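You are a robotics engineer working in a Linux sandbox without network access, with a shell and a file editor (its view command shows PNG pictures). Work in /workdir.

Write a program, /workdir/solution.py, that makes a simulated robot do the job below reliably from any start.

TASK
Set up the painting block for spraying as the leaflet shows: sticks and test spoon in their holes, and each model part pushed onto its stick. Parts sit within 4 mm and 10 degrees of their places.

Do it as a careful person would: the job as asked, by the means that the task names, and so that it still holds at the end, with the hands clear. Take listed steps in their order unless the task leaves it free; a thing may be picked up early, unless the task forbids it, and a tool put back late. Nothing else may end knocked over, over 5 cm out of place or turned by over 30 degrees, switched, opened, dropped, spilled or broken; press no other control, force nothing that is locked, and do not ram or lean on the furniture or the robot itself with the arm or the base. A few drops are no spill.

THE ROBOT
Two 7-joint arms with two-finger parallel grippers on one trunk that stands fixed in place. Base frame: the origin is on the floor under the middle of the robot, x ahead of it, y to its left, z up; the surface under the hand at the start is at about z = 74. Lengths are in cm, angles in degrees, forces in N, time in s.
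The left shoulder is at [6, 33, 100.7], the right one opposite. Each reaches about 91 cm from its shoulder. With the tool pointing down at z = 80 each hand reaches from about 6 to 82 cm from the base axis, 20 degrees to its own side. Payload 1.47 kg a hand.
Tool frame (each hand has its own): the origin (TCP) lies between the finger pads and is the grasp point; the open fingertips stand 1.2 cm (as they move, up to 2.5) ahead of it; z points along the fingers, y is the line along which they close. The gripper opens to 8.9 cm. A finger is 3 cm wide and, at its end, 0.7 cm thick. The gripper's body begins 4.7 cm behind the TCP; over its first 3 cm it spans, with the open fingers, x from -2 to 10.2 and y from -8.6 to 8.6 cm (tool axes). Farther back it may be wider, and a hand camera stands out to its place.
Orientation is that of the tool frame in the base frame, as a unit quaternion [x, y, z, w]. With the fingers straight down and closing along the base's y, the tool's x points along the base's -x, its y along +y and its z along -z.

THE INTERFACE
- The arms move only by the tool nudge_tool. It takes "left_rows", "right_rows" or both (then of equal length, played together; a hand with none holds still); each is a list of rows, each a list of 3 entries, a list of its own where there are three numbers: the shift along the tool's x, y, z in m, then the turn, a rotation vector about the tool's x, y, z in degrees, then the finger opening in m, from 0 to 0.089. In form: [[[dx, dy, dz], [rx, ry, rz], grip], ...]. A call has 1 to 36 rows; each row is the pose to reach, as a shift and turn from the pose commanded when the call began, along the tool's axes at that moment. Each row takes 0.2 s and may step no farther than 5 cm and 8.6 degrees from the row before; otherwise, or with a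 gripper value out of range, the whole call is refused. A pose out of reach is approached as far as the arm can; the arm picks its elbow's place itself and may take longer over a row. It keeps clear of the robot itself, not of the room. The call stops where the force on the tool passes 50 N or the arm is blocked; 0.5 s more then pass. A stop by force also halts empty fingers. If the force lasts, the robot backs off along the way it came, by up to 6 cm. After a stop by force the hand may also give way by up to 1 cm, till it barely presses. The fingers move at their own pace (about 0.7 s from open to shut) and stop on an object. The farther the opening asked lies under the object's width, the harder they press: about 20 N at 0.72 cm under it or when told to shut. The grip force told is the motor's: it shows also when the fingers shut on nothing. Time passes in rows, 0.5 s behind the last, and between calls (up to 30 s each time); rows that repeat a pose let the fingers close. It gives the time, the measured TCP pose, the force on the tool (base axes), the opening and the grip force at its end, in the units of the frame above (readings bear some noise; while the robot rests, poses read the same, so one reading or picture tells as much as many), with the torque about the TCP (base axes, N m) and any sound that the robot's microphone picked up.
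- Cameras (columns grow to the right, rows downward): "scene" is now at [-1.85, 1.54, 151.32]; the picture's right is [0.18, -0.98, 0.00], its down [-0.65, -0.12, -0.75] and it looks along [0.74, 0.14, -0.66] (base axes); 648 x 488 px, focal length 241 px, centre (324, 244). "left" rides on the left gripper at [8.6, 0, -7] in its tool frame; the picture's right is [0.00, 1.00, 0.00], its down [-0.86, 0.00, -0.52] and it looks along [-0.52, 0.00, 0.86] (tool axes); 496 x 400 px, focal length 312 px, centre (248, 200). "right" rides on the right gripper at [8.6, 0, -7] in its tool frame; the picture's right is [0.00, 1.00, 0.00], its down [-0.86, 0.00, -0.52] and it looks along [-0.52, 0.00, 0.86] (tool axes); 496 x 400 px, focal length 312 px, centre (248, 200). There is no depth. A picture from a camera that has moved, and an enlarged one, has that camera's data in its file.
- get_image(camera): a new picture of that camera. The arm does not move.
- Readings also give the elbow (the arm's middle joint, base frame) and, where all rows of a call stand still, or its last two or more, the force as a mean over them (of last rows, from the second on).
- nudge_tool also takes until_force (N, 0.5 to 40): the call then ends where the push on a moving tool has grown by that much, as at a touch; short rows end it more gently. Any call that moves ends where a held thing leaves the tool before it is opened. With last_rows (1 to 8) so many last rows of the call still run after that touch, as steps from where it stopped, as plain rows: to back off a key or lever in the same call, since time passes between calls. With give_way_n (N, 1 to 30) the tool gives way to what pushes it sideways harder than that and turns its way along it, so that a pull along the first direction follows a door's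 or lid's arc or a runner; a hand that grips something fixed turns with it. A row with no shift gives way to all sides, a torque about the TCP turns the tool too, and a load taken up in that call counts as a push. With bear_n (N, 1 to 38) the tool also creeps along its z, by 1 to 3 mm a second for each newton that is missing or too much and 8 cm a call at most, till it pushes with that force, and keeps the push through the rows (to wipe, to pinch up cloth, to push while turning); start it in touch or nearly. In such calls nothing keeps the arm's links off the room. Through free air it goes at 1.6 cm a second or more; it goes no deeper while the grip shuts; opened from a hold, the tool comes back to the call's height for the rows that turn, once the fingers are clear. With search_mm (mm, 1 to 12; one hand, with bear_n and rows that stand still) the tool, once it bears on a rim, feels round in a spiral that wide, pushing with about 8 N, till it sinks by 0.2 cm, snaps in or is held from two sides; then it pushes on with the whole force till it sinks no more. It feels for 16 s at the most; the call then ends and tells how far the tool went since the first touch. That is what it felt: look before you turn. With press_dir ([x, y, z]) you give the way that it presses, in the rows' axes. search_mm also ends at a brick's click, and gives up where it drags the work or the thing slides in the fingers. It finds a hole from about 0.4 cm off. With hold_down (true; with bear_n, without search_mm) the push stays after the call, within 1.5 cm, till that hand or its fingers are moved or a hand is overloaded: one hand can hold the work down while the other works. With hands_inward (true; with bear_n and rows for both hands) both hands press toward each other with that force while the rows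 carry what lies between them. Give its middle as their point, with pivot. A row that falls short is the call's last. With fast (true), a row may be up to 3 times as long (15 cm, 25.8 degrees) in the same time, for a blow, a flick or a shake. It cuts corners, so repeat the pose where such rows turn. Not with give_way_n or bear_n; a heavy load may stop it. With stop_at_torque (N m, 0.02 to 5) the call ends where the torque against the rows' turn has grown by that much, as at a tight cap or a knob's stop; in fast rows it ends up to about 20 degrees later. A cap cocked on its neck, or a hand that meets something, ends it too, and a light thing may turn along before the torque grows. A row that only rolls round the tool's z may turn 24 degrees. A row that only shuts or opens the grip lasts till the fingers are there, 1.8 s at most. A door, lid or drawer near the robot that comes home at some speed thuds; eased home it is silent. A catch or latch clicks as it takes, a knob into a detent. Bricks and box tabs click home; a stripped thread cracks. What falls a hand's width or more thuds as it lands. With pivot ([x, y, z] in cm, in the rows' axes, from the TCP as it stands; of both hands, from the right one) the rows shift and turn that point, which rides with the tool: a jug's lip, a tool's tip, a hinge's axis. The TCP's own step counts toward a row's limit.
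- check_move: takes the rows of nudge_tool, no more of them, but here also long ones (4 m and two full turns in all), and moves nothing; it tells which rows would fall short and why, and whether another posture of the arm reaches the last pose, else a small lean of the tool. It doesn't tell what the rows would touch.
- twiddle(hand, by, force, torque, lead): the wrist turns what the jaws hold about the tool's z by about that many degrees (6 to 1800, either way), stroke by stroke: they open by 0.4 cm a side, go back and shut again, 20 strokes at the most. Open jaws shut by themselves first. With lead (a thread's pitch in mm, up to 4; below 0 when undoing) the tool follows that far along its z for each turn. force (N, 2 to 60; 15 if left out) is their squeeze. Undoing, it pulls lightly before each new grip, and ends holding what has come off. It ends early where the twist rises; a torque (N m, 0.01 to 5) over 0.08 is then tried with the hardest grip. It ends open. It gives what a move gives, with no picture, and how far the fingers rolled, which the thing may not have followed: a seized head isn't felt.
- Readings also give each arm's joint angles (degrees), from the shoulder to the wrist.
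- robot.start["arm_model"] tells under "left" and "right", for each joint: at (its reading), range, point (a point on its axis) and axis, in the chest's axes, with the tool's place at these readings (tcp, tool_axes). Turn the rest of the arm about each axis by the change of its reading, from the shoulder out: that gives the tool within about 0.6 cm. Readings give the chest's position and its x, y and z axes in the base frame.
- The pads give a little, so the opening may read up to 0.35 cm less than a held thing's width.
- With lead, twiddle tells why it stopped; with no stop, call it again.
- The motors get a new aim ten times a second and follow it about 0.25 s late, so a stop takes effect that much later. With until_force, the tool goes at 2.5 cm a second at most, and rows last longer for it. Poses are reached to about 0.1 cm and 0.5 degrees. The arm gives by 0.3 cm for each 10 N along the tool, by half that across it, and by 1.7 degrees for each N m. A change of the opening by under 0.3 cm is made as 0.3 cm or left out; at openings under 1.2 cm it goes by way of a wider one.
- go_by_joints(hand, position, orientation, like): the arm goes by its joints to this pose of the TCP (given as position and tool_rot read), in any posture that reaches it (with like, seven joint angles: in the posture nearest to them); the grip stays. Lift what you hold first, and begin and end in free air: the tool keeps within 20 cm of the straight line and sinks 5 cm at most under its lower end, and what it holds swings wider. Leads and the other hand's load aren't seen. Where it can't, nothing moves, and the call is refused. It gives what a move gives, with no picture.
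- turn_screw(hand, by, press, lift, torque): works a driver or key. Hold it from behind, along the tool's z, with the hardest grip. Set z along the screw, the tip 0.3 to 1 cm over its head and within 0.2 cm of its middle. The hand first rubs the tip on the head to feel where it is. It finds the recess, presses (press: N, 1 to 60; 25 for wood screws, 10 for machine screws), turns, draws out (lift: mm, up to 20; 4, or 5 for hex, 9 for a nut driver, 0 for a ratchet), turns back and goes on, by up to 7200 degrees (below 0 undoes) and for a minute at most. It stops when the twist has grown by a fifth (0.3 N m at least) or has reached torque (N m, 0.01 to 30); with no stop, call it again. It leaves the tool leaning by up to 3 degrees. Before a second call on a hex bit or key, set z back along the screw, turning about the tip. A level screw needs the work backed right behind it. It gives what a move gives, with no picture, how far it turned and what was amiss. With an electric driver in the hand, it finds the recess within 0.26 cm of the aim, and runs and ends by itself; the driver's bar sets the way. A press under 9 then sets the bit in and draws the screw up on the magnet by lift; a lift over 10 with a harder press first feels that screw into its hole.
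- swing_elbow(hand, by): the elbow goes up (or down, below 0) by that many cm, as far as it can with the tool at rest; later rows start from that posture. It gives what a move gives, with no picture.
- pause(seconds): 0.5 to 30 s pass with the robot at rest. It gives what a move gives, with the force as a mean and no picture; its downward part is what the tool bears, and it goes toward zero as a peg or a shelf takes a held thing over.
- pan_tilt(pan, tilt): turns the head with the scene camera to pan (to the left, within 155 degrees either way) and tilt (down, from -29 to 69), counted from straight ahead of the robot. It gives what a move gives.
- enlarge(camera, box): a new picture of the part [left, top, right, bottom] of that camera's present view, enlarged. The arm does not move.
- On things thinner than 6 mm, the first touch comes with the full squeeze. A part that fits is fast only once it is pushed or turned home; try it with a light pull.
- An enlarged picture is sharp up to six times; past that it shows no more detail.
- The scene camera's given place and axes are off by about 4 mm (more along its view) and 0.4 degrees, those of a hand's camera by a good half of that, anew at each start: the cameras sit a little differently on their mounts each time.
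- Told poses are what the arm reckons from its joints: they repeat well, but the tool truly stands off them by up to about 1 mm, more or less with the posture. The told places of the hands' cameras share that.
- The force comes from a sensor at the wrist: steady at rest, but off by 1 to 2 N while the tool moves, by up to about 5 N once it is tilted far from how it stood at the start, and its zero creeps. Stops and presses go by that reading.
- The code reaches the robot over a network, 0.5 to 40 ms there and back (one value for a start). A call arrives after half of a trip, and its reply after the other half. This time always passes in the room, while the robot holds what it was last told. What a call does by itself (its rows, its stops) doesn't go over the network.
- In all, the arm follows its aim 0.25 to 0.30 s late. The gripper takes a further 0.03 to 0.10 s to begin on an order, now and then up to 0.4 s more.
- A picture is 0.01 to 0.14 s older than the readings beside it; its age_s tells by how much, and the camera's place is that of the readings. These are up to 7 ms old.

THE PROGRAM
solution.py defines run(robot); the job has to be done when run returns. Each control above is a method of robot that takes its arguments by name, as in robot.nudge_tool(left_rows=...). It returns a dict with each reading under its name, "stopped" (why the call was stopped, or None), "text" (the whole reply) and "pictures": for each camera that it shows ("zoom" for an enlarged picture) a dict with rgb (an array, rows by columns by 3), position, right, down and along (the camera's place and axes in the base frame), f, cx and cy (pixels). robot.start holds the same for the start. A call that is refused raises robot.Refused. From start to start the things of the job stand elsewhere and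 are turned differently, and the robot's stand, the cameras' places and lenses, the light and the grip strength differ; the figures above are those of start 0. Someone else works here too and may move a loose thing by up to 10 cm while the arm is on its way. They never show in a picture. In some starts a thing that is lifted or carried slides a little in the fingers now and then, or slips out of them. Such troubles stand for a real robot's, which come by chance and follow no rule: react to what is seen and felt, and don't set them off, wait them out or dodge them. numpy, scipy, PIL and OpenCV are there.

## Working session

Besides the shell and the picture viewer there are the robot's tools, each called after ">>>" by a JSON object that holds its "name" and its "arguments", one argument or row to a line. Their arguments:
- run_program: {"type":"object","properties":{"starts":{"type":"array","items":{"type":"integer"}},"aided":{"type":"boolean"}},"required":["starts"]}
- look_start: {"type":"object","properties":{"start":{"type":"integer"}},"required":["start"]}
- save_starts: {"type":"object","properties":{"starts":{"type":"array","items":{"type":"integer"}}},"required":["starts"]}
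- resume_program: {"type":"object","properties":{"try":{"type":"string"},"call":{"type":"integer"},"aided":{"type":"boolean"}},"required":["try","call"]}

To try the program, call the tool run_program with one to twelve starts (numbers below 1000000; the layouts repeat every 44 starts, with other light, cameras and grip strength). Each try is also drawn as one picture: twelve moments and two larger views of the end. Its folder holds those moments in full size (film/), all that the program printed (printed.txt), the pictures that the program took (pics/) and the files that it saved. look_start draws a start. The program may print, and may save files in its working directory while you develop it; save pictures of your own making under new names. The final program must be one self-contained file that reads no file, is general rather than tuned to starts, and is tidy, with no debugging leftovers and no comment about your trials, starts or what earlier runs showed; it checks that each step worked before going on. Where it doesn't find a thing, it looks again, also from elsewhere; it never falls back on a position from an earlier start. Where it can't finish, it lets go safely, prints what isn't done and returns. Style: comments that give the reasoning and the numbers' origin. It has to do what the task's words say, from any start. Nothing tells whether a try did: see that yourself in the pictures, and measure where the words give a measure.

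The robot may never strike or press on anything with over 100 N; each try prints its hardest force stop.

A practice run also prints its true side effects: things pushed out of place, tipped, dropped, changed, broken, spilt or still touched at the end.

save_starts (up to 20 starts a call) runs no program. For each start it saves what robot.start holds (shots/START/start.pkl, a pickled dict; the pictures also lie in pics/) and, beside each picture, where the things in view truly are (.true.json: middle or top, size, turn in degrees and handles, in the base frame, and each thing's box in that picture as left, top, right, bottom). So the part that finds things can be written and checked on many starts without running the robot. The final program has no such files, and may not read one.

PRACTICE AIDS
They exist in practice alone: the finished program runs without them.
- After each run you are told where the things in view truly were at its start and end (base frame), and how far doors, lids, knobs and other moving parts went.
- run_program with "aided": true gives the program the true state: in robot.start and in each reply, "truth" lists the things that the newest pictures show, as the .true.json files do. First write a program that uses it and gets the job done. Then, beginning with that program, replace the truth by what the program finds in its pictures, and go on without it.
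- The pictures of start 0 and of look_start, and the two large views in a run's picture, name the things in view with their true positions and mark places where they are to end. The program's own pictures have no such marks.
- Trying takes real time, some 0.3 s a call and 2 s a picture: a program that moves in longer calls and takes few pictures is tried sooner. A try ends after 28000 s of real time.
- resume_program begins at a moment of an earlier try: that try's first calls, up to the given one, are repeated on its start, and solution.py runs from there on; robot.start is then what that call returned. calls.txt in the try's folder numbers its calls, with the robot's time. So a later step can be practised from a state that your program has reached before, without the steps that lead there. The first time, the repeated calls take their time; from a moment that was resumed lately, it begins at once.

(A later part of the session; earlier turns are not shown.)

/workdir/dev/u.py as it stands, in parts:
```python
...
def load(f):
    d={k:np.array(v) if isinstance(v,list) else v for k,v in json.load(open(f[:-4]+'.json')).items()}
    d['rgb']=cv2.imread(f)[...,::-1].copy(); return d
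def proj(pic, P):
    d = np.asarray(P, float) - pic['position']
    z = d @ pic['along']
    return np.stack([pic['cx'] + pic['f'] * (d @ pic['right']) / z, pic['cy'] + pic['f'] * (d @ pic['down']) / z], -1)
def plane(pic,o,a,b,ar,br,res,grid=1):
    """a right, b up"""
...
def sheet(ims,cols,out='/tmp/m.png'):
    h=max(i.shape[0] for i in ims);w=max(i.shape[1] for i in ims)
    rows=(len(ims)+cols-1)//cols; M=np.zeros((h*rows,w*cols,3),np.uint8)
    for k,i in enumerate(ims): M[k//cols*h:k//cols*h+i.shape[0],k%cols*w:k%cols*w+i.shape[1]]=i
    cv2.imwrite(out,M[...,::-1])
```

View /tmp/m.png

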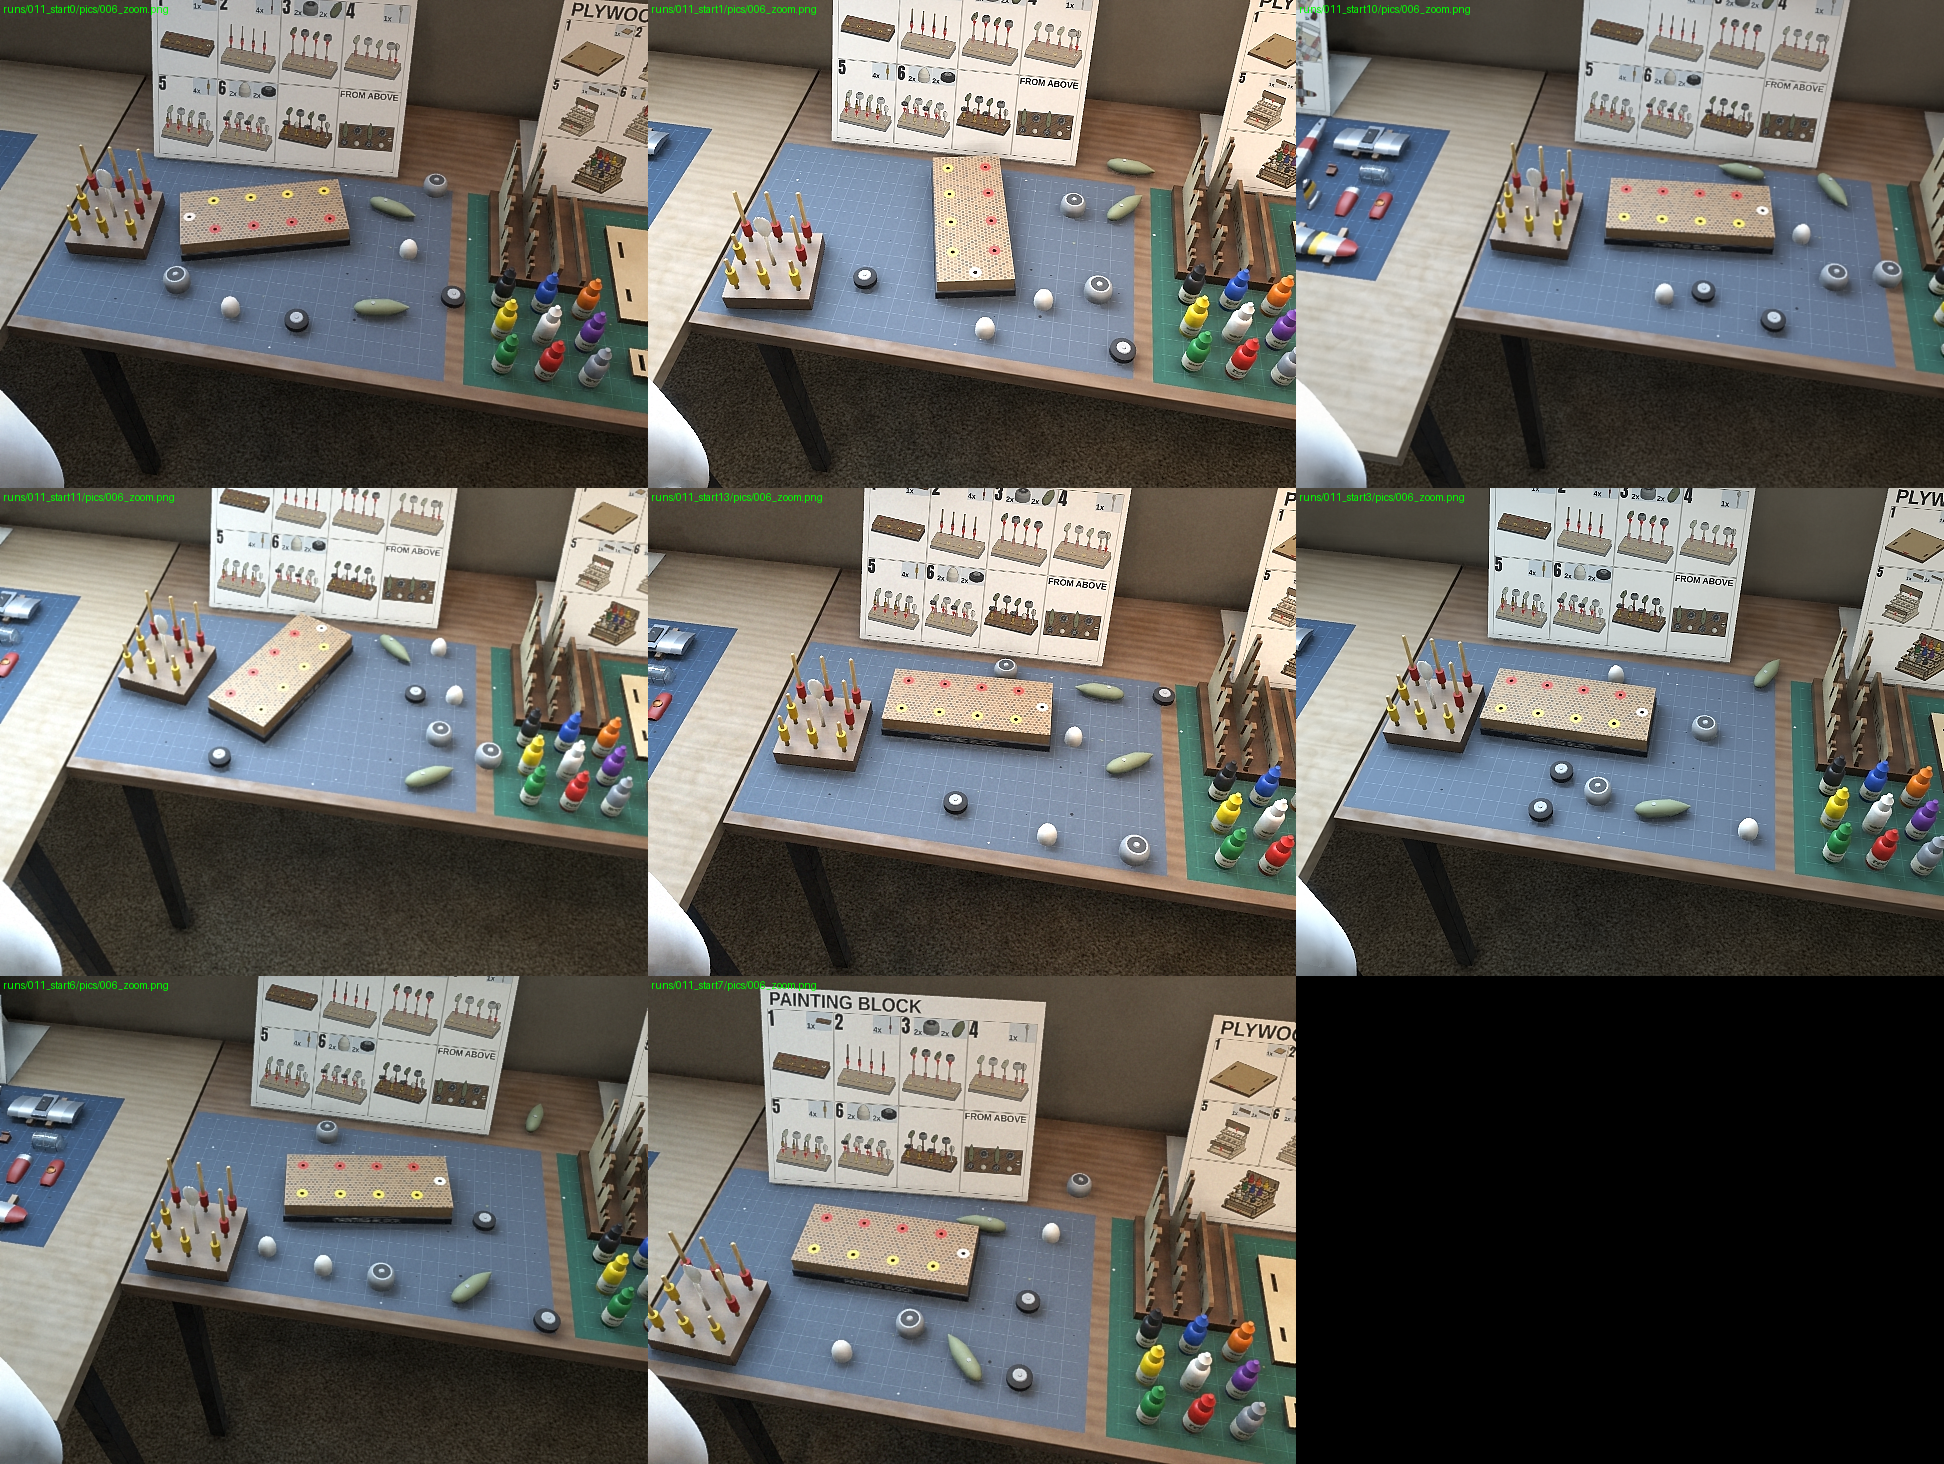

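```bash
mkdir -p /workdir/dev/src; cd /workdir/dev/src; cat > 10_shapes.py <<'EOF'
"""Sets up the painting block for spraying, in the order of its leaflet.

Things are found by fitting the outlines of simple solid models to the pictures:
roughly with the head camera, finely with the camera of the hand that works.
Lengths are in cm, angles in degrees, forces in N; a pose is a 4 x 4 matrix.
"""
import itertools
from collections import namedtuple

import cv2
import numpy as np
from scipy.spatial import ConvexHull
from scipy.spatial.transform import Rotation

TABLE = 74.0  # height of the work surface, from the robot's description
X, Y, Z = np.eye(3)


# --------------------------------------------------------------------- poses

def shift(by):
    by = np.asarray(by, float)
    pose = np.tile(np.eye(4), by.shape[:-1] + (1, 1))
    pose[..., :3, 3] = by
    return pose


def turn(axis, degrees=1.0):
    vector = np.asarray(degrees, float)[..., None] * axis
    pose = shift(0 * vector)
    matrices = Rotation.from_rotvec(vector.reshape(-1, 3), degrees=True).as_matrix()
    pose[..., :3, :3] = matrices.reshape(vector.shape + (3,))
    return pose


def upright(x, y, z, yaw=0.0):
    return shift([x, y, z]) @ turn(Z, yaw)


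def apply(pose, points):
    """Points given in a pose's frame, in the frame that the pose is given in."""
    return np.asarray(points, float) @ pose[:3, :3].T + pose[:3, 3]


def origin(pose):
    return pose[..., :3, 3]


def yaw_of(pose):
    return np.degrees(np.arctan2(pose[1, 0], pose[0, 0]))


def lean_of(pose):
    return np.degrees(np.arccos(np.clip(pose[2, 2], -1, 1)))


def rotvec(pose):
    return Rotation.from_matrix(pose[..., :3, :3]).as_rotvec(degrees=True)


def wrap(degrees):
    return (degrees + 180) % 360 - 180


def length(vectors):
    return np.linalg.norm(vectors, axis=-1)


inverse = np.linalg.inv


# -------------------------------------------------------------------- shapes
# All sizes of the things were measured in enlarged pictures of them.

class Solid:
    """A convex piece of a thing, of one colour (a key of TONES, or None for any)."""

    def __init__(self, points, tone=None):
        hull = ConvexHull(points)
        self.points = hull.points[hull.vertices]
        self.planes = np.unique(hull.equations.round(5), axis=0)
        self.middle = (self.points.min(0) + self.points.max(0)) / 2
        self.radius = length(self.points - self.middle).max()
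        self.tone = tone


def lathe(profile, tone=None, pose=np.eye(4)):
    """The solid that a list of (height, radius) sweeps round the z axis."""
    angles = np.radians(np.arange(0, 360, 15))
    points = [(r * np.cos(a), r * np.sin(a), h) for h, r in profile for a in angles]
    return Solid(apply(pose, points), tone)


def rod(radius, bottom, top, tone=None, at=(0, 0)):
    return lathe([(bottom, radius), (top, radius)], tone, shift([*at, 0]))


def box(xs, ys, zs, tone=None):
    return Solid(list(itertools.product(xs, ys, zs)), tone)


def stick_solids(top, colour):
    shaft = [(0, .15), (.25, .3), (top - .25, .3), (top, .15)]
    return [lathe(shaft, 'wood'), rod(.65, 3.5, 6.0, colour)]


# A kind's frame has its origin at the middle of its lower end and z up; a tank's tail
# and the width of the spoon's bowl lie along x.
#   width:  what the fingers close on      floor: lowest height that the pads may cover
#   socket: how deep a stick goes into it (None: it goes into a hole itself)
#   round:  whether its turn about z is free
Kind = namedtuple('Kind', 'name solids height width floor socket round')

TALL = Kind('tall stick', stick_solids(12.5, 'red'), 12.5, .6, 8.4, None, True)
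SHORT = Kind('short stick', stick_solids(8.5, 'yellow'), 8.5, .6, 6.25, None, True)
SPOON = Kind('test spoon', [
    lathe([(0, .15), (.25, .28), (8.0, .28)], 'white'),
    lathe([(7.8, .3), (8.3, .8), (9.0, 1.08), (9.7, 1.15), (10.4, 1.05), (11.1, .7), (11.5, .15)],
          'white', np.diag([1, .2, 1, 1]))], 11.5, .45, 8.3, None, False)
TANK = Kind('drop tank', [
    lathe([(-3.85, .1), (-3.5, .6), (-2.5, 1.05), (-1.2, 1.15), (1.2, 1.15), (2.8, .65), (3.9, .1)],
          'olive', shift(.95 * Z) @ turn(Y, 90)),
    rod(.28, 2.0, 2.2, None, (-1.3, 0))], 2.2, 2.3, .2, 1.65, False)
COWLING = Kind('cowling', [
    lathe([(0, 1.85), (.3, 1.9), (1.1, 1.95), (1.7, 1.8), (2.1, 1.45)], 'grey'),
    rod(1.25, 2.1, 2.12, 'dark'),
    lathe([(2.1, .44), (2.3, .3)], 'white')], 2.3, 3.9, .2, 1.6, True)
WHEEL = Kind('wheel', [
    lathe([(0, 1.25), (.25, 1.7), (1.15, 1.7), (1.4, 1.25)], 'dark'),
    lathe([(1.4, .9), (1.45, .8)], 'white')], 1.5, 3.4, .2, 1.1, True)
SPINNER = Kind('spinner', [
    lathe([(0, 1.3), (1.0, 1.3), (1.9, 1.0), (2.55, .5), (2.8, .05)], 'white')],
    2.8, 2.6, .2, 1.6, True)
PARTS = (TANK, COWLING, WHEEL, SPINNER)

# The block's frame: origin on the table under its middle, x toward the white hole.
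BLOCK_TOP, BLOCK_HOLE_DEPTH = 3.6, 2.8
RED_HOLES = [(u, 3.0) for u in (-10.0, -4.2, 1.6, 7.4)]
YELLOW_HOLES = [(u, -3.0) for u, _ in RED_HOLES]
WHITE_HOLE = (11.2, 0.0)
RINGS = ([(at, 'red') for at in RED_HOLES] + [(at, 'yellow') for at in YELLOW_HOLES]
         + [(WHITE_HOLE, 'white')])
BLOCK = ([box((-12.9, 12.9), (-5.7, 5.7), (0, 1.6), 'dark'),
          box((-12.6, 12.6), (-5.4, 5.4), (BLOCK_TOP - .02, BLOCK_TOP), 'wood')]
         + [rod(.86, BLOCK_TOP, BLOCK_TOP + .01, tone, at) for at, tone in RINGS]
         + [rod(.31, BLOCK_TOP + .01, BLOCK_TOP + .02, 'dark', at) for at, _ in RINGS])

# The stand holds the sticks and the spoon in 3 x 3 holes.
STAND_TOP, STAND_HOLE_DEPTH, PITCH = 2.6, 2.0, 4.28
STAND_HOLES = ([(TALL, (PITCH * i, PITCH * j)) for i, j in ((1, 0), (1, 1), (0, 1), (-1, 1))]
               + [(SHORT, (PITCH * i, PITCH * j)) for i, j in ((1, -1), (0, -1), (-1, -1), (-1, 0))]
               + [(SPOON, (0, 0))])
STAND = [box((-6, 6), (-6, 6), (0, STAND_TOP - .02), 'wood'),
         box((-6, 6), (-6, 6), (STAND_TOP - .02, STAND_TOP), 'wood')]

# The leaflet is an A3 card that leans back by 30 degrees; origin at the middle of its foot.
LEAFLET = [Solid(apply(turn(Y, 30), box((0, .1), (-21, 21), (0, 29.7)).points), 'white')]
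EOF
cat > 20_vision.py <<'EOF'


# ------------------------------------------------------------------ pictures

def ramp(value, low, high):
    return np.clip((value - low) / (high - low), 0, 1)


def greyness(rg, gb):
    return ramp(np.hypot(rg, gb), .55, .35)


# How well a spot suits a colour, from 0 to 1, given log(R/G), log(G/B) and the log of how
# much brighter it is than the other side of the edge. Ratios don't depend on the exposure,
# and the ramps are wide enough for the cameras' colour casts.
TONES = {
    None: lambda rg, gb, step: 1 + 0 * rg,
    'red': lambda rg, gb, step: ramp(rg - np.maximum(gb, 0), .12, .3),
    'yellow': lambda rg, gb, step: ramp(gb - 1.5 * np.abs(rg), .05, .3),
    'wood': lambda rg, gb, step: ramp(rg + gb, 0, .15),
    'olive': lambda rg, gb, step: ramp(gb - rg, .08, .2) * ramp(gb, -.04, .06) * ramp(rg, -.55, -.35),
    'white': lambda rg, gb, step: greyness(rg, gb) * ramp(step, -.25, .2),
    'grey': lambda rg, gb, step: greyness(rg, gb),
    'dark': lambda rg, gb, step: ramp(step, 0, -.2),
}


class View:
    """A picture with its camera. `hiding` lists the (solids, pose) that may cover things in it."""

    def __init__(self, picture, hiding=()):
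        self.picture, self.hiding = picture, list(hiding)
        self.eye = np.array(picture['position'], float)
        self.axes = np.array([picture['right'], picture['down'], picture['along']], float)
        self.f = float(picture['f'])
        self.centre = np.array([picture['cx'], picture['cy']]) - .5  # counted from a pixel's middle
        self.rgb = cv2.GaussianBlur(np.asarray(picture['rgb'], np.float32), (0, 0), .7)
        self.size = np.array(self.rgb.shape[1::-1])

    def shrunk(self, factor):
        if factor > .8:
            return self
        picture = dict(self.picture, **{key: self.picture[key] * factor for key in ('f', 'cx', 'cy')})
        picture['rgb'] = cv2.resize(np.asarray(picture['rgb']), None, fx=factor, fy=factor,
                                    interpolation=cv2.INTER_AREA)
        return View(picture, self.hiding)

    def project(self, points):
        local = (points - self.eye) @ self.axes.T
        return self.centre + self.f * local[..., :2] / np.maximum(local[..., 2:], .5)

    def scale(self, point):
        """Pixels per cm at a point."""
        return self.f / max((point - self.eye) @ self.axes[2], .5)

    def on_plane(self, pixels, point, normal=Z):
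        rays = (pixels - self.centre) / self.f @ self.axes[:2] + self.axes[2]
        return self.eye + rays * ((point - self.eye) @ normal / (rays @ normal))[..., None]

    def shows(self, pixels, border=2):
        return np.all((pixels >= border) & (pixels <= self.size - 1 - border), axis=-1)

    def sample(self, pixels):
        """The colours at a 2-d array of pixels."""
        return cv2.remap(self.rgb, pixels.astype(np.float32), None, cv2.INTER_LINEAR,
                         borderMode=cv2.BORDER_REPLICATE)


def ratios(rgb):
    logs = np.log(rgb + 8)  # the offset keeps the grain of dark areas from counting as colour
    return logs[..., 0] - logs[..., 1], logs[..., 1] - logs[..., 2], logs.mean(-1)


def contrast(change, rgb):
    """The size of a change of colour. Hue counts more than brightness, which shading alters."""
    r, g, b = np.moveaxis(change, -1, 0)
    size = np.sqrt(((r + g + b) / 3) ** 2 + 3 * (r - g) ** 2 + 3 * (g - b) ** 2)
    return size / (rgb.mean(-1) + 40)


def covered(eye, points, bodies):
    """Which points lie behind or inside one of the (solids, pose), seen from the eye."""
    hidden = np.zeros(len(points), bool)
    for solids, pose in bodies:
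        back = inverse(pose)
        start, rays = apply(back, eye), (points - eye) @ back[:3, :3].T
        reach = length(rays)
        rays = rays / reach[:, None]
        for solid in solids:
            to_middle = solid.middle - start
            near = np.flatnonzero(to_middle @ to_middle - (rays @ to_middle) ** 2 < solid.radius ** 2)
            if len(near):
                # Clip each ray by the solid's faces, drawn in a little so that it can't hide itself.
                gap = solid.planes[:, :3] @ start + solid.planes[:, 3] + .004
                rate = rays[near] @ solid.planes[:, :3].T + 1e-9
                enter = np.where(rate < 0, -gap / rate, 0).max(1)
                leave = np.where(rate > 0, -gap / rate, np.inf).min(1)
                hidden[near] |= enter < np.minimum(leave, reach[near] - .05)
    return hidden


Outline = namedtuple('Outline', 'points pixels normals piece seen')


def outline(view, solids, pose):
    """Points along the visible outline of each solid, and the share of it that is in view."""
    points, normals, piece = [], [], []
    for index, solid in enumerate(solids):
        corners = apply(pose, solid.points)
        pixels = view.project(corners)
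        ring = cv2.convexHull(pixels.astype(np.float32), returnPoints=False)[:, 0]
        ring = np.append(ring, ring[0])
        sides = np.diff(pixels[ring], axis=0)
        run = np.append(0, np.cumsum(length(sides)))
        count = int(np.clip(4 * np.sqrt(run[-1]), 8, 120))  # small pieces get more than their share
        at = (np.arange(count) + .5) * run[-1] / count
        side = np.clip(np.searchsorted(run, at) - 1, 0, len(sides) - 1)
        size = length(sides[side])[:, None] + 1e-9
        part = (at - run[side])[:, None] / size
        points.append(corners[ring[side]] * (1 - part) + corners[ring[side + 1]] * part)
        normals.append(sides[side][:, ::-1] * [1, -1] / size)
        piece.append(np.full(count, index))
    points, normals, piece = map(np.concatenate, (points, normals, piece))
    pixels = view.project(points)
    outer = ~covered(view.eye, points, [(solids, pose)])
    keep = outer & view.shows(pixels) & ~covered(view.eye, points, view.hiding)
    return Outline(points[keep], pixels[keep], normals[keep], piece[keep],
                   keep.sum() / max(outer.sum(), 1))


def support(view, solids, edge, moves=np.zeros((1, 2))):
    """For each move of an outline in the picture and each of its points: how clearly an edge
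    runs there in the right direction with the right colour inside, from 0 to 1."""
    at = edge.pixels + moves[:, None]
    across, along = 1.6 * edge.normals, 1.6 * edge.normals[:, ::-1] * [1, -1]
    inner, outer = view.sample(at - across), view.sample(at + across)
    mean = (inner + outer) / 2
    clear = contrast(inner - outer, mean) - contrast(view.sample(at - along) - view.sample(at + along), mean)
    clear = np.maximum(clear, 0)
    result = clear / (clear + .08)  # .08 is a few times the grain
    rg, gb, light = ratios(inner)
    step = light - ratios(outer)[2]
    for index in np.unique(edge.piece):
        own = edge.piece == index
        result[:, own] *= TONES[solids[index].tone](rg[:, own], gb[:, own], step[:, own])
    return result


def score(view, solids, pose):
    """How well a picture bears out a thing at a pose; a thing mostly out of view counts less."""
    view = view.shrunk(20 / view.scale(origin(pose)))
    edge = outline(view, solids, pose)
    return support(view, solids, edge).mean() * ramp(edge.seen, .1, .4) if len(edge.points) else 0.0


def search(view, solids, poses, reach, normal=Z):
    """Slides each pose up to `reach` along a plane; returns the best score and its pose."""
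    view = view.shrunk(12 / view.scale(apply(poses[0], solids[0].middle)))
    best = (0.0, poses[0])
    for pose in poses:
        edge = outline(view, solids, pose)
        if len(edge.points) > 10:
            middle = apply(pose, solids[0].middle)
            steps = int(np.ceil(reach * view.scale(middle) / 2))
            moves = 2.0 * np.mgrid[-steps:steps + 1, -steps:steps + 1].reshape(2, -1).T
            scores = support(view, solids, edge, moves).mean(1) * ramp(edge.seen, .1, .4)
            if scores.max() > best[0]:
                moved = view.on_plane(view.project(middle) + moves[scores.argmax()], middle, normal)
                best = (scores.max(), shift(moved - middle) @ pose)
    return best


def edge_offsets(view, solids, edge, reach):
    """How far along its normal the likeliest edge lies from each outline point, and its weight."""
    steps = np.arange(-np.ceil(reach) - 2.5, np.ceil(reach) + 2.6, .5)
    colours = view.sample(edge.pixels[:, None] + steps[:, None] * edge.normals[:, None])
    inner, outer, steps = colours[:, :-8], colours[:, 8:], steps[4:-4]
    strength = contrast(colours[:, 3:-5] - colours[:, 5:-3], colours.mean(1, keepdims=True))
    before, after = np.roll(strength, 1, 1), np.roll(strength, -1, 1)
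    weight = (strength >= before) * (strength > after) * strength ** 2 / (strength ** 2 + .05 ** 2)
    weight[:, [0, -1]] = 0
    rg, gb, light = ratios(inner)
    step = light - ratios(outer)[2]
    for index in np.unique(edge.piece):
        own = edge.piece == index
        weight[own] *= .15 + .85 * TONES[solids[index].tone](rg[own], gb[own], step[own])
    pick = np.arange(len(weight)), (weight * np.exp(-(steps / reach) ** 2)).argmax(1)
    bend = np.maximum(2 * strength - before - after, 1e-6)[pick]
    return steps[pick[1]] + np.clip(.25 * (after - before)[pick] / bend, -.25, .25), weight[pick]


def fit(views, solids, pose, spread, frame=None, prior=None, reach=.3):
    """Draws a model's outline onto the edges in the pictures and returns the pose.

    `spread` tells how far the pose may be from `prior`, along and about the axes of `frame`."""
    prior = pose if prior is None else prior
    frame = shift(origin(prior)) if frame is None else frame
    spread = np.maximum(spread, 1e-4)
    change = inverse(frame) @ pose @ inverse(prior) @ frame
    state = np.append(origin(change), rotvec(change))

    def posed(values):
        return frame @ shift(values[:3]) @ turn(values[3:]) @ inverse(frame) @ prior

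    for narrowing in (1, 1, .6, .4, .25, .2):
        matrix, pull = np.diag(spread ** -2.0), -state / spread ** 2
        nudges = [posed(state + .01 * axis) @ inverse(pose) for axis in np.eye(6)]
        for view in views:
            edge = outline(view, solids, pose)
            if len(edge.points) < 10:
                continue
            scale = view.scale(edge.points.mean(0))
            window = max(reach * narrowing * scale, 1.5)
            offsets, weight = edge_offsets(view, solids, edge, window)
            # An edge is good to half a pixel and a model to 0.2 mm, but neighbouring points
            # share their errors, so about five of them count as one.
            weight /= 5 * (.5 ** 2 + (.02 * scale) ** 2) * (1 + (2.5 * offsets / window) ** 2)
            slopes = np.array([((view.project(apply(nudge, edge.points)) - edge.pixels)
                                * edge.normals).sum(1) / .01 for nudge in nudges])
            matrix += (slopes * weight) @ slopes.T
            pull += (slopes * weight) @ offsets
        state = state + np.linalg.solve(matrix, pull)
        pose = posed(state)
    return pose
EOF
cat > 30_find.py <<'EOF'


# ------------------------------------------------------------ finding things

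ON_TABLE = (1, 1, .03, 0, 0, 10)  # spread for a thing that stands flat: it can only slide and turn
CELL = .2  # cell size of the maps of the table


def table_map(view, xs, ys, height=0.0):
    """The picture redrawn on a level plane: its points, their colours, and which are in view."""
    cells = np.mgrid[xs[0]:xs[1]:CELL, ys[0]:ys[1]:CELL]
    points = np.dstack([*cells, np.full(cells.shape[1:], TABLE + height)])
    pixels = view.project(points)
    return points, view.sample(pixels), view.shows(pixels)


def find_mat(view):
    """The middle of the blue cutting mat (36 x 60) that lies most nearly ahead of the robot."""
    points, rgb, shown = table_map(view, (15, 110), (-60, 80))
    rg, gb, _ = ratios(cv2.GaussianBlur(rgb, (0, 0), 1.5))
    blue = (shown & (rg + gb < -.12) & (gb < -.05)).astype(np.uint8)
    blue = cv2.morphologyEx(blue, cv2.MORPH_OPEN, np.ones((7, 7)))
    count, labels, stats, _ = cv2.connectedComponentsWithStats(blue)
    mats = []
    for label in range(1, count):
        if stats[label, cv2.CC_STAT_AREA] * CELL ** 2 > 700:
            own = points[labels == label]
            # The near and the right edge are the ones that nothing tall hides.
            near, right = np.percentile(own[:, :2], 1, axis=0)
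            mats.append(np.array([near + 17.7, right + 29.6, TABLE]))
    return min(mats, key=lambda middle: abs(middle[1]), default=None)


def find_pattern(view, mat, spots, height):
    """The pose on the mat at which a pattern of coloured spots, all at one height, fits best."""
    points, rgb, shown = table_map(view, mat[0] + np.array([-34, 38]), mat[1] + np.array([-44, 44]), height)
    maps = {}
    for tone in {tone for _, tone in spots}:
        suits = (TONES[tone](*ratios(rgb)) * shown).astype(np.float32)
        # A spot is more of its colour than its surroundings.
        maps[tone] = np.sqrt(np.maximum(cv2.GaussianBlur(suits, (0, 0), 2.5) - cv2.blur(suits, (21, 21)), 0))
    best = (-1, None)
    for yaw in range(0, 360, 3):
        total = 0
        for at, tone in spots:
            cells = np.round(apply(turn(Z, yaw), [*at, 0])[:2] / CELL).astype(int)
            total = total + np.roll(maps[tone], -cells, (0, 1))
        if total.max() > best[0]:
            best = (total.max(), upright(*points.reshape(-1, 3)[total.argmax(), :2], TABLE, yaw))
    return best[1]


def find_block(view, mat):
    pose = fit([view], BLOCK, find_pattern(view, mat, RINGS[:8], BLOCK_TOP), ON_TABLE, reach=.5)
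    return score(view, BLOCK, pose), pose


def find_stand(view, mat):
    collars = [(at, kind.solids[1].tone) for kind, at in STAND_HOLES[:8]]
    height = STAND_TOP - STAND_HOLE_DEPTH + TALL.solids[1].middle[2]
    pose = find_pattern(view, mat, collars, height)
    _, pose = search(view, STAND, [pose @ turn(Z, a) for a in range(-6, 7, 2)], 1.2)
    pose = fit([view], STAND, pose, ON_TABLE, reach=.5)
    return score(view, STAND, pose), pose


def find_leaflet(view, mat):
    """The leaflet stands along the far edge of the mat."""
    view = view.shrunk(3 / view.scale(mat))
    _, pose = search(view, LEAFLET, [shift(mat + 19 * X) @ turn(Z, a) for a in range(-8, 9)], 6)
    return fit([view], LEAFLET, pose, ON_TABLE, reach=1)


def odd_spots(view, xs, ys):
    """Places where something about as big as a part differs from the table around it."""
    points, rgb, shown = table_map(view, xs, ys, 1.0)
    ground = cv2.medianBlur(rgb.astype(np.uint8), 45).astype(np.float32)
    odd = cv2.GaussianBlur((ramp(contrast(rgb - ground, ground), .1, .3) * shown).astype(np.float32), (0, 0), 4)
    free = ~covered(view.eye, points[::2, ::2].reshape(-1, 3), view.hiding)
    points, odd = points[::2, ::2].reshape(-1, 3), odd[::2, ::2].ravel() * free
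    spots = []
    while odd.max() > .35 and len(spots) < 60:
        spots.append(points[odd.argmax()])
        odd[length(points - spots[-1]) < 2.4] = 0
    return spots
EOF
cat > ../build.sh <<'EOF'
#!/bin/bash
# build.sh [extra files...]
cd /workdir; cat dev/src/*.py > dev/sol.py; cat dev/sol.py "$@" > solution.py; python3 -m py_compile solution.py
EOF
chmod +x ../build.sh; ../build.sh; cd ..; cat > t1.py <<'EOF'
from sol import *
from u import load, sheet
import pickle,time,sys
def draw(view,items,im=None):
    im=np.ascontiguousarray(view.picture['rgb']).copy() if im is None else im
    for solids,pose in items:
        e=outline(view,solids,pose)
        for p in e.pixels: im[int(round(p[1])),int(round(p[0]))]=(0,255,0)
    return im
KN={'primed drop tank':TANK,'round cowling':COWLING,'model wheel':WHEEL,'model spinner':SPINNER}
if __name__=='__main__':
  ims=[]
  for s in (0,1,3,6,7,10,11,13):
    d=f'../runs/011_start{s}/'; tr=pickle.load(open(d+'truth.pkl','rb'))
    full=View(load(d+'pics/005_scene.png')); v=View(load(d+'pics/006_zoom.png'))
    t=time.time(); mat=find_mat(full); sb,b=find_block(v,mat); ss,st=find_stand(v,mat); lf=find_leaflet(full,mat)
    tb=[x for x in tr if 'block' in x['name']][0]
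    print(s,'mat',mat[:2],'block %.2f'%sb,origin(b)[:2]-tb['centre'][:2],'%.1f'%wrap(yaw_of(b)-tb['yaw']),'stand %.2f'%ss,origin(st)[:2]-np.mean([x['centre'][:2] for x in tr if 'stick' in x['name']],0),'leaf',(origin(lf)-mat)[:2],'%.1f'%yaw_of(lf),'%.2f'%score(full,LEAFLET,lf),'t %.1f'%(time.time()-t))
    items=[(BLOCK,b),(STAND,st),(LEAFLET,lf)]
    im=draw(v,items); v.hiding=items[:]
    sp=odd_spots(v,mat[0]+np.array([-20,30]),mat[1]+np.array([-35,31]))
    for p in sp: cv2.circle(im,tuple(v.project(p).astype(int)),2,(255,0,255),-1)
    for x in tr:
        if x['name'] in KN:
            k=KN[x['name']]; out=[]
            for k2 in PARTS:
                sc,p=search(v,k2.solids,[upright(*x['centre'][:2],TABLE,a) for a in (range(0,360,15) if k2 is TANK else [0])],1.5)
                p=fit([v],k2.solids,p,ON_TABLE); out.append('%s%.2f/%.2f'%('*' if k2 is k else ' ',sc,score(v,k2.solids,p)))
                if k2 is k: draw(v,[(k.solids,p)],im); e=(origin(p)[:2]-x['centre'][:2], round(wrap(yaw_of(p)-x['yaw'])) if k is TANK else '')
            print('   ',*out,*e)
    ims.append(im)
  sheet(ims,3)
EOF
python3 t1.py
```

```text
0 mat [59.5 21.4] block 0.84 [-0.36 -0.29] 0.1 stand 0.38 [-0.9   0.47] leaf [18.4 -0.4] 3.5 0.73 t 0.7
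     0.22/0.21  0.40/0.41 *0.76/0.80  0.44/0.45 [-0.43 -0.27] 
     0.08/0.07  0.26/0.25  0.26/0.27 *0.66/0.69 [-0.23 -0.24] 
     0.10/0.08  0.44/0.45 *0.83/0.83  0.37/0.39 [-0.25 -0.26] 
     0.09/0.07  0.26/0.27  0.26/0.25 *0.73/0.73 [-0.42 -0.25] 
    *0.56/0.67  0.22/0.20  0.28/0.30  0.21/0.20 [-0.28 -0.22] 1
     0.14/0.14 *0.63/0.73  0.36/0.37  0.53/0.51 [-0.15 -0.15] 
    *0.62/0.66  0.24/0.22  0.33/0.33  0.24/0.24 [-0.42 -0.21] 1
     0.14/0.14 *0.68/0.68  0.32/0.31  0.52/0.54 [-0.31 -0.31] 
1 mat [61.1 16.2] block 0.65 [ 1.44 -0.27] -0.5 stand 0.48 [1.36 0.26] leaf [22.78  0.33] 4.6 0.44 t 0.6
     0.11/0.08  0.48/0.48 *0.83/0.84  0.40/0.38 [1.38 0.08] 
     0.07/0.07  0.30/0.30  0.22/0.22 *0.67/0.69 [ 1.17 -0.24] 
     0.11/0.05  0.44/0.40 *0.83/0.83  0.41/0.39 [ 1.05 -0.56] 
     0.12/0.09  0.24/0.25  0.22/0.23 *0.71/0.72 [ 1.26 -0.37] 
    *0.60/0.64  0.31/0.28  0.33/0.31  0.22/0.22 [ 1.93 -0.59] 3
     0.14/0.14 *0.63/0.67  0.35/0.34  0.46/0.44 [ 1.8  -0.62] 
    *0.60/0.72  0.26/0.27  0.30/0.30  0.40/0.38 [ 1.61 -0.74] -1
3 mat [59.7 16.6] block 0.83 [0.01 0.37] -0.3 stand 0.41 [0.01 1.59] leaf [20.39 -1.53] 1.6 0.73 t 0.6
     0.11/0.03  0.46/0.46 *0.83/0.83  0.39/0.36 [0.04 0.27] 
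     0.09/0.07  0.25/0.25  0.26/0.25 *0.68/0.68 [0.14 0.26] 
     0.12/0.05  0.45/0.38 *0.84/0.84  0.37/0.37 [0.08 0.3 ] 
     0.14/0.10  0.26/0.23  0.31/0.34 *0.65/0.62 [0.04 0.44] 
    *0.62/0.74  0.28/0.27  0.32/0.32  0.21/0.21 [0.11 0.36] 1
     0.14/0.14 *0.63/0.71  0.32/0.32  0.52/0.45 [0.12 0.36] 
    *0.73/0.77  0.27/0.24  0.32/0.31  0.54/0.44 [0.14 0.49] 0
6 mat [65.5  6.6] block 0.83 [0.54 0.31] -0.2 stand 0.27 [-1.15  0.34] leaf [21.68 -0.79] 0.1 0.78 t 0.6
     0.15/0.14  0.41/0.39 *0.83/0.83  0.41/0.41 [0.67 0.24] 
     0.08/0.07  0.27/0.28  0.28/0.29 *0.66/0.69 [0.6  0.23] 
     0.11/0.08  0.46/0.43 *0.80/0.80  0.38/0.39 [0.7  0.29] 
     0.09/0.08  0.28/0.27  0.29/0.30 *0.70/0.70 [0.56 0.31] 
    *0.71/0.78  0.26/0.25  0.28/0.29  0.43/0.40 [0.63 0.22] 0
     0.14/0.14 *0.71/0.72  0.31/0.32  0.49/0.51 [0.67 0.26] 
    *0.76/0.78  0.23/0.22  0.31/0.29  0.59/0.62 [1.   0.21] 1
7 mat [49.1 22. ] block 0.82 [-1.23 -0.05] -0.1 stand 0.39 [-0.82 -0.08] leaf [16.67  0.93] 4.0 0.85 t 0.6
     0.11/0.09  0.44/0.42 *0.81/0.83  0.38/0.37 [-1.2   0.14] 
     0.09/0.07  0.25/0.24  0.27/0.27 *0.75/0.75 [-1.38  0.17] 
     0.10/0.06  0.40/0.39 *0.80/0.82  0.43/0.46 [-1.02  0.21] 
     0.08/0.07  0.25/0.24  0.27/0.26 *0.72/0.71 [-0.94 -0.04] 
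    *0.62/0.77  0.18/0.19  0.21/0.18  0.36/0.32 [-0.95  0.16] 0
     0.14/0.14 *0.74/0.74  0.24/0.23  0.51/0.46 [-0.98  0.06] 
    *0.49/0.64  0.30/0.26  0.26/0.28  0.24/0.17 [-1.38  0.14] 1
10 mat [64.7  0.8] block 0.82 [-0.1  -0.51] 0.4 stand 0.42 [-0.13  0.71] leaf [19.85 -0.25] 0.5 0.74 t 0.7
     0.09/0.07  0.43/0.44 *0.81/0.82  0.39/0.37 [ 0.12 -0.61] 
     0.09/0.09  0.27/0.26  0.28/0.28 *0.69/0.72 [ 0.15 -0.51] 
     0.10/0.08  0.44/0.44 *0.82/0.82  0.39/0.38 [ 0.08 -0.57] 
     0.08/0.08  0.29/0.30  0.26/0.27 *0.65/0.64 [ 0.05 -0.58] 
    *0.63/0.68  0.37/0.35  0.38/0.37  0.21/0.20 [-0.04 -0.56] 1
     0.14/0.14 *0.66/0.69  0.31/0.34  0.54/0.52 [ 0.21 -0.54] 
    *0.68/0.70  0.26/0.27  0.27/0.27  0.29/0.25 [ 0.19 -0.46] 0
11 mat [68.9 17.2] block 0.62 [-1.24  0.58] 0.2 stand 0.28 [-1.13  0.45] leaf [20.39 -2.23] 1.5 0.86 t 0.6
     0.12/0.10  0.45/0.41 *0.79/0.82  0.38/0.40 [-0.95  0.4 ] 
     0.09/0.08  0.28/0.29  0.22/0.20 *0.72/0.72 [-1.23  0.98] 
     0.11/0.11  0.41/0.42 *0.76/0.79  0.34/0.35 [-1.02  0.8 ] 
     0.08/0.08  0.26/0.26  0.22/0.21 *0.69/0.69 [-1.02  0.86] 
    *0.68/0.67  0.30/0.27  0.26/0.24  0.24/0.24 [-1.25  0.86] 0
     0.30/0.30 *0.65/0.74  0.30/0.30  0.53/0.55 [-0.67  0.89] 
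    *0.61/0.67  0.26/0.26  0.24/0.25  0.24/0.22 [-0.75  0.73] 0
13 mat [59.9 11.8] block 0.83 [-0.12  0.05] 0.6 stand 0.52 [-0.07  0.03] leaf [20.04 -0.18] 0.9 0.73 t 0.6
     0.11/0.08  0.44/0.41 *0.85/0.85  0.37/0.36 [ 0.03 -0.02] 
     0.09/0.08  0.25/0.25  0.28/0.26 *0.73/0.73 [0.15 0.1 ] 
     0.25/0.20  0.42/0.42 *0.71/0.81  0.44/0.41 [0.15 0.12] 
     0.07/0.07  0.26/0.27  0.25/0.21 *0.70/0.69 [0.08 0.  ] 
    *0.62/0.70  0.25/0.24  0.28/0.30  0.32/0.33 [0.17 0.08] 0
     0.14/0.13 *0.71/0.73  0.29/0.26  0.52/0.52 [0.19 0.02] 
    *0.62/0.65  0.28/0.25  0.33/0.32  0.30/0.29 [0.13 0.06] 2
```

View /tmp/m.png

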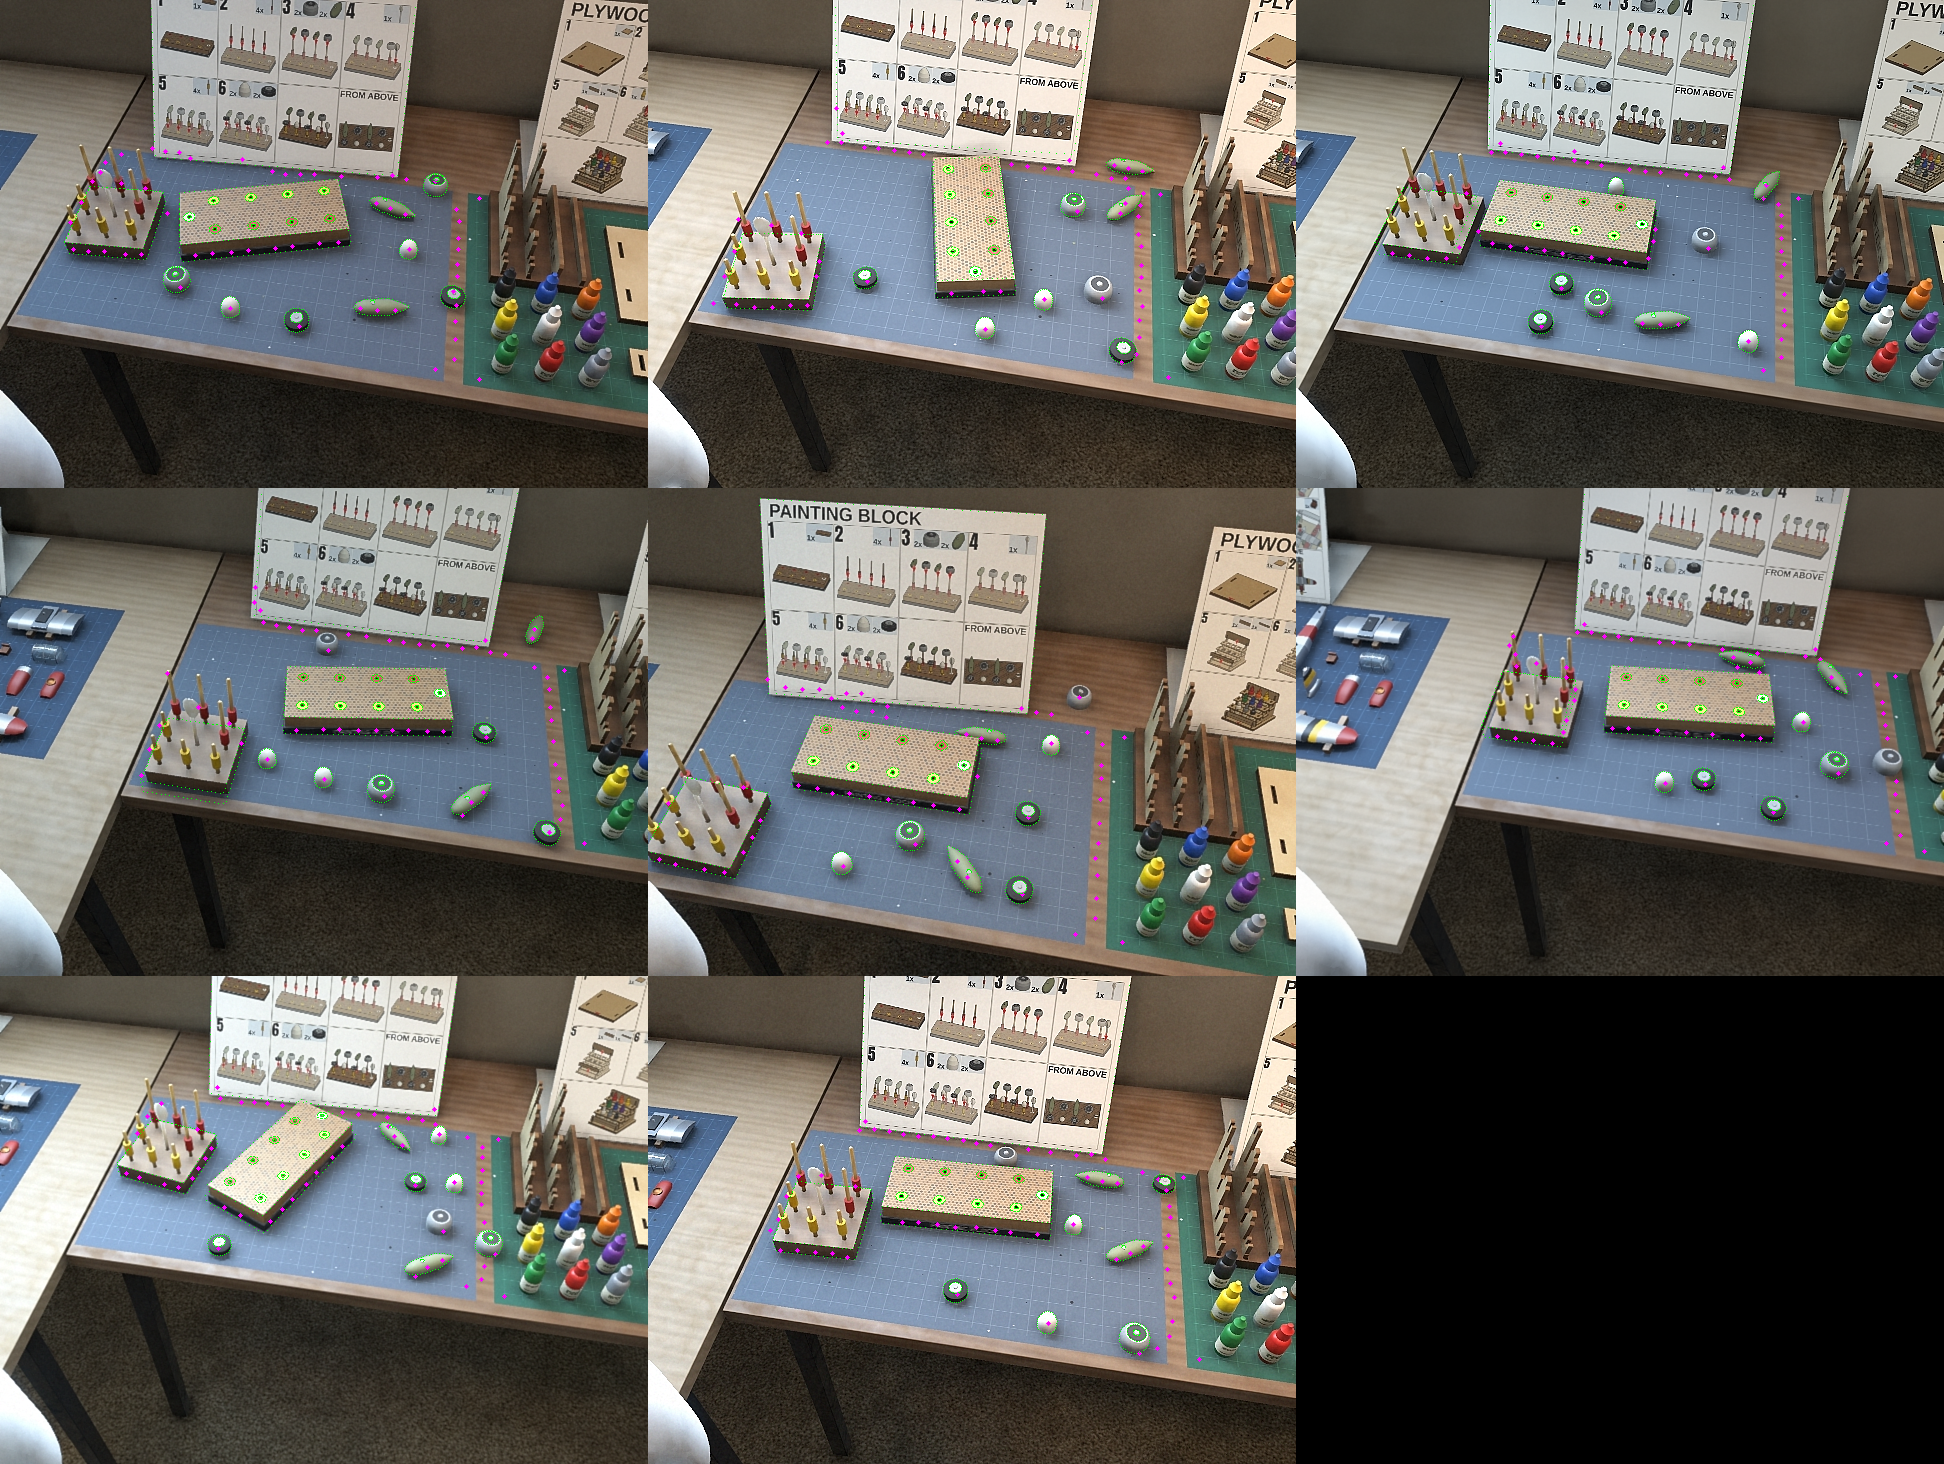

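```bash
cd /workdir/dev; cat > t2.py <<'EOF'
from t1 import *
from u import plane
ims=[]
for s in (3,6,11,13):
    d=f'../runs/011_start{s}/'; tr=pickle.load(open(d+'truth.pkl','rb'))
    full=View(load(d+'pics/005_scene.png')); v=View(load(d+'pics/006_zoom.png'))
    mat=find_mat(full)
    collars = [(at, kind.solids[1].tone) for kind, at in STAND_HOLES[:8]]
    pose=find_pattern(v,mat,collars,5.35)
    c=np.mean([x['centre'][:2] for x in tr if 'stick' in x['name']],0); yw=[x['yaw'] for x in tr if 'stick' in x['name']][0]
    print(origin(pose)[:2]-c, wrap(yaw_of(pose)-yw))
    tp=upright(*c,TABLE,yw)
    print(np.array([apply(inverse(tp),x['centre'])[:2] for x in tr if 'stick' in x['name']]).T)
    for n in ('009_zoom','012_left' if c[0]<61 else '014_left'):
        p=load(d+f'pics/{n}.png'); ims.append(plane(p,apply(tp,[0,0,2.6]),tp[:3,0],tp[:3,1],(-8,8),(-8,8),28))
sheet(ims,4)
EOF
python3 t2.py
```

```text
[-0.15  0.26] 0.0
[[-4.26 -0.06  4.24 -4.36  4.34 -4.26  0.04  4.34]
 [-4.25 -4.25 -4.25  0.05 -0.05  4.25  4.25  4.25]]
[0.55 0.33] 1.0
[[-4.25 -0.05  4.25 -4.33  4.38 -4.3   0.    4.3 ]
 [-4.32 -4.25 -4.28 -0.03  0.03  4.28  4.25  4.33]]
[-1.09  0.48] 0.9999999999999716
[[-4.29 -0.04  4.24 -4.35  4.3  -4.29  0.08  4.36]
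 [-4.3  -4.26 -4.32  0.06 -0.04  4.33  4.29  4.23]]
[-0.15  0.03] 1.0
[[-4.28 -0.07  4.23 -4.33  4.38 -4.28  0.02  4.33]
 [-4.3  -4.25 -4.3   0.   -0.    4.3   4.25  4.3 ]]
```

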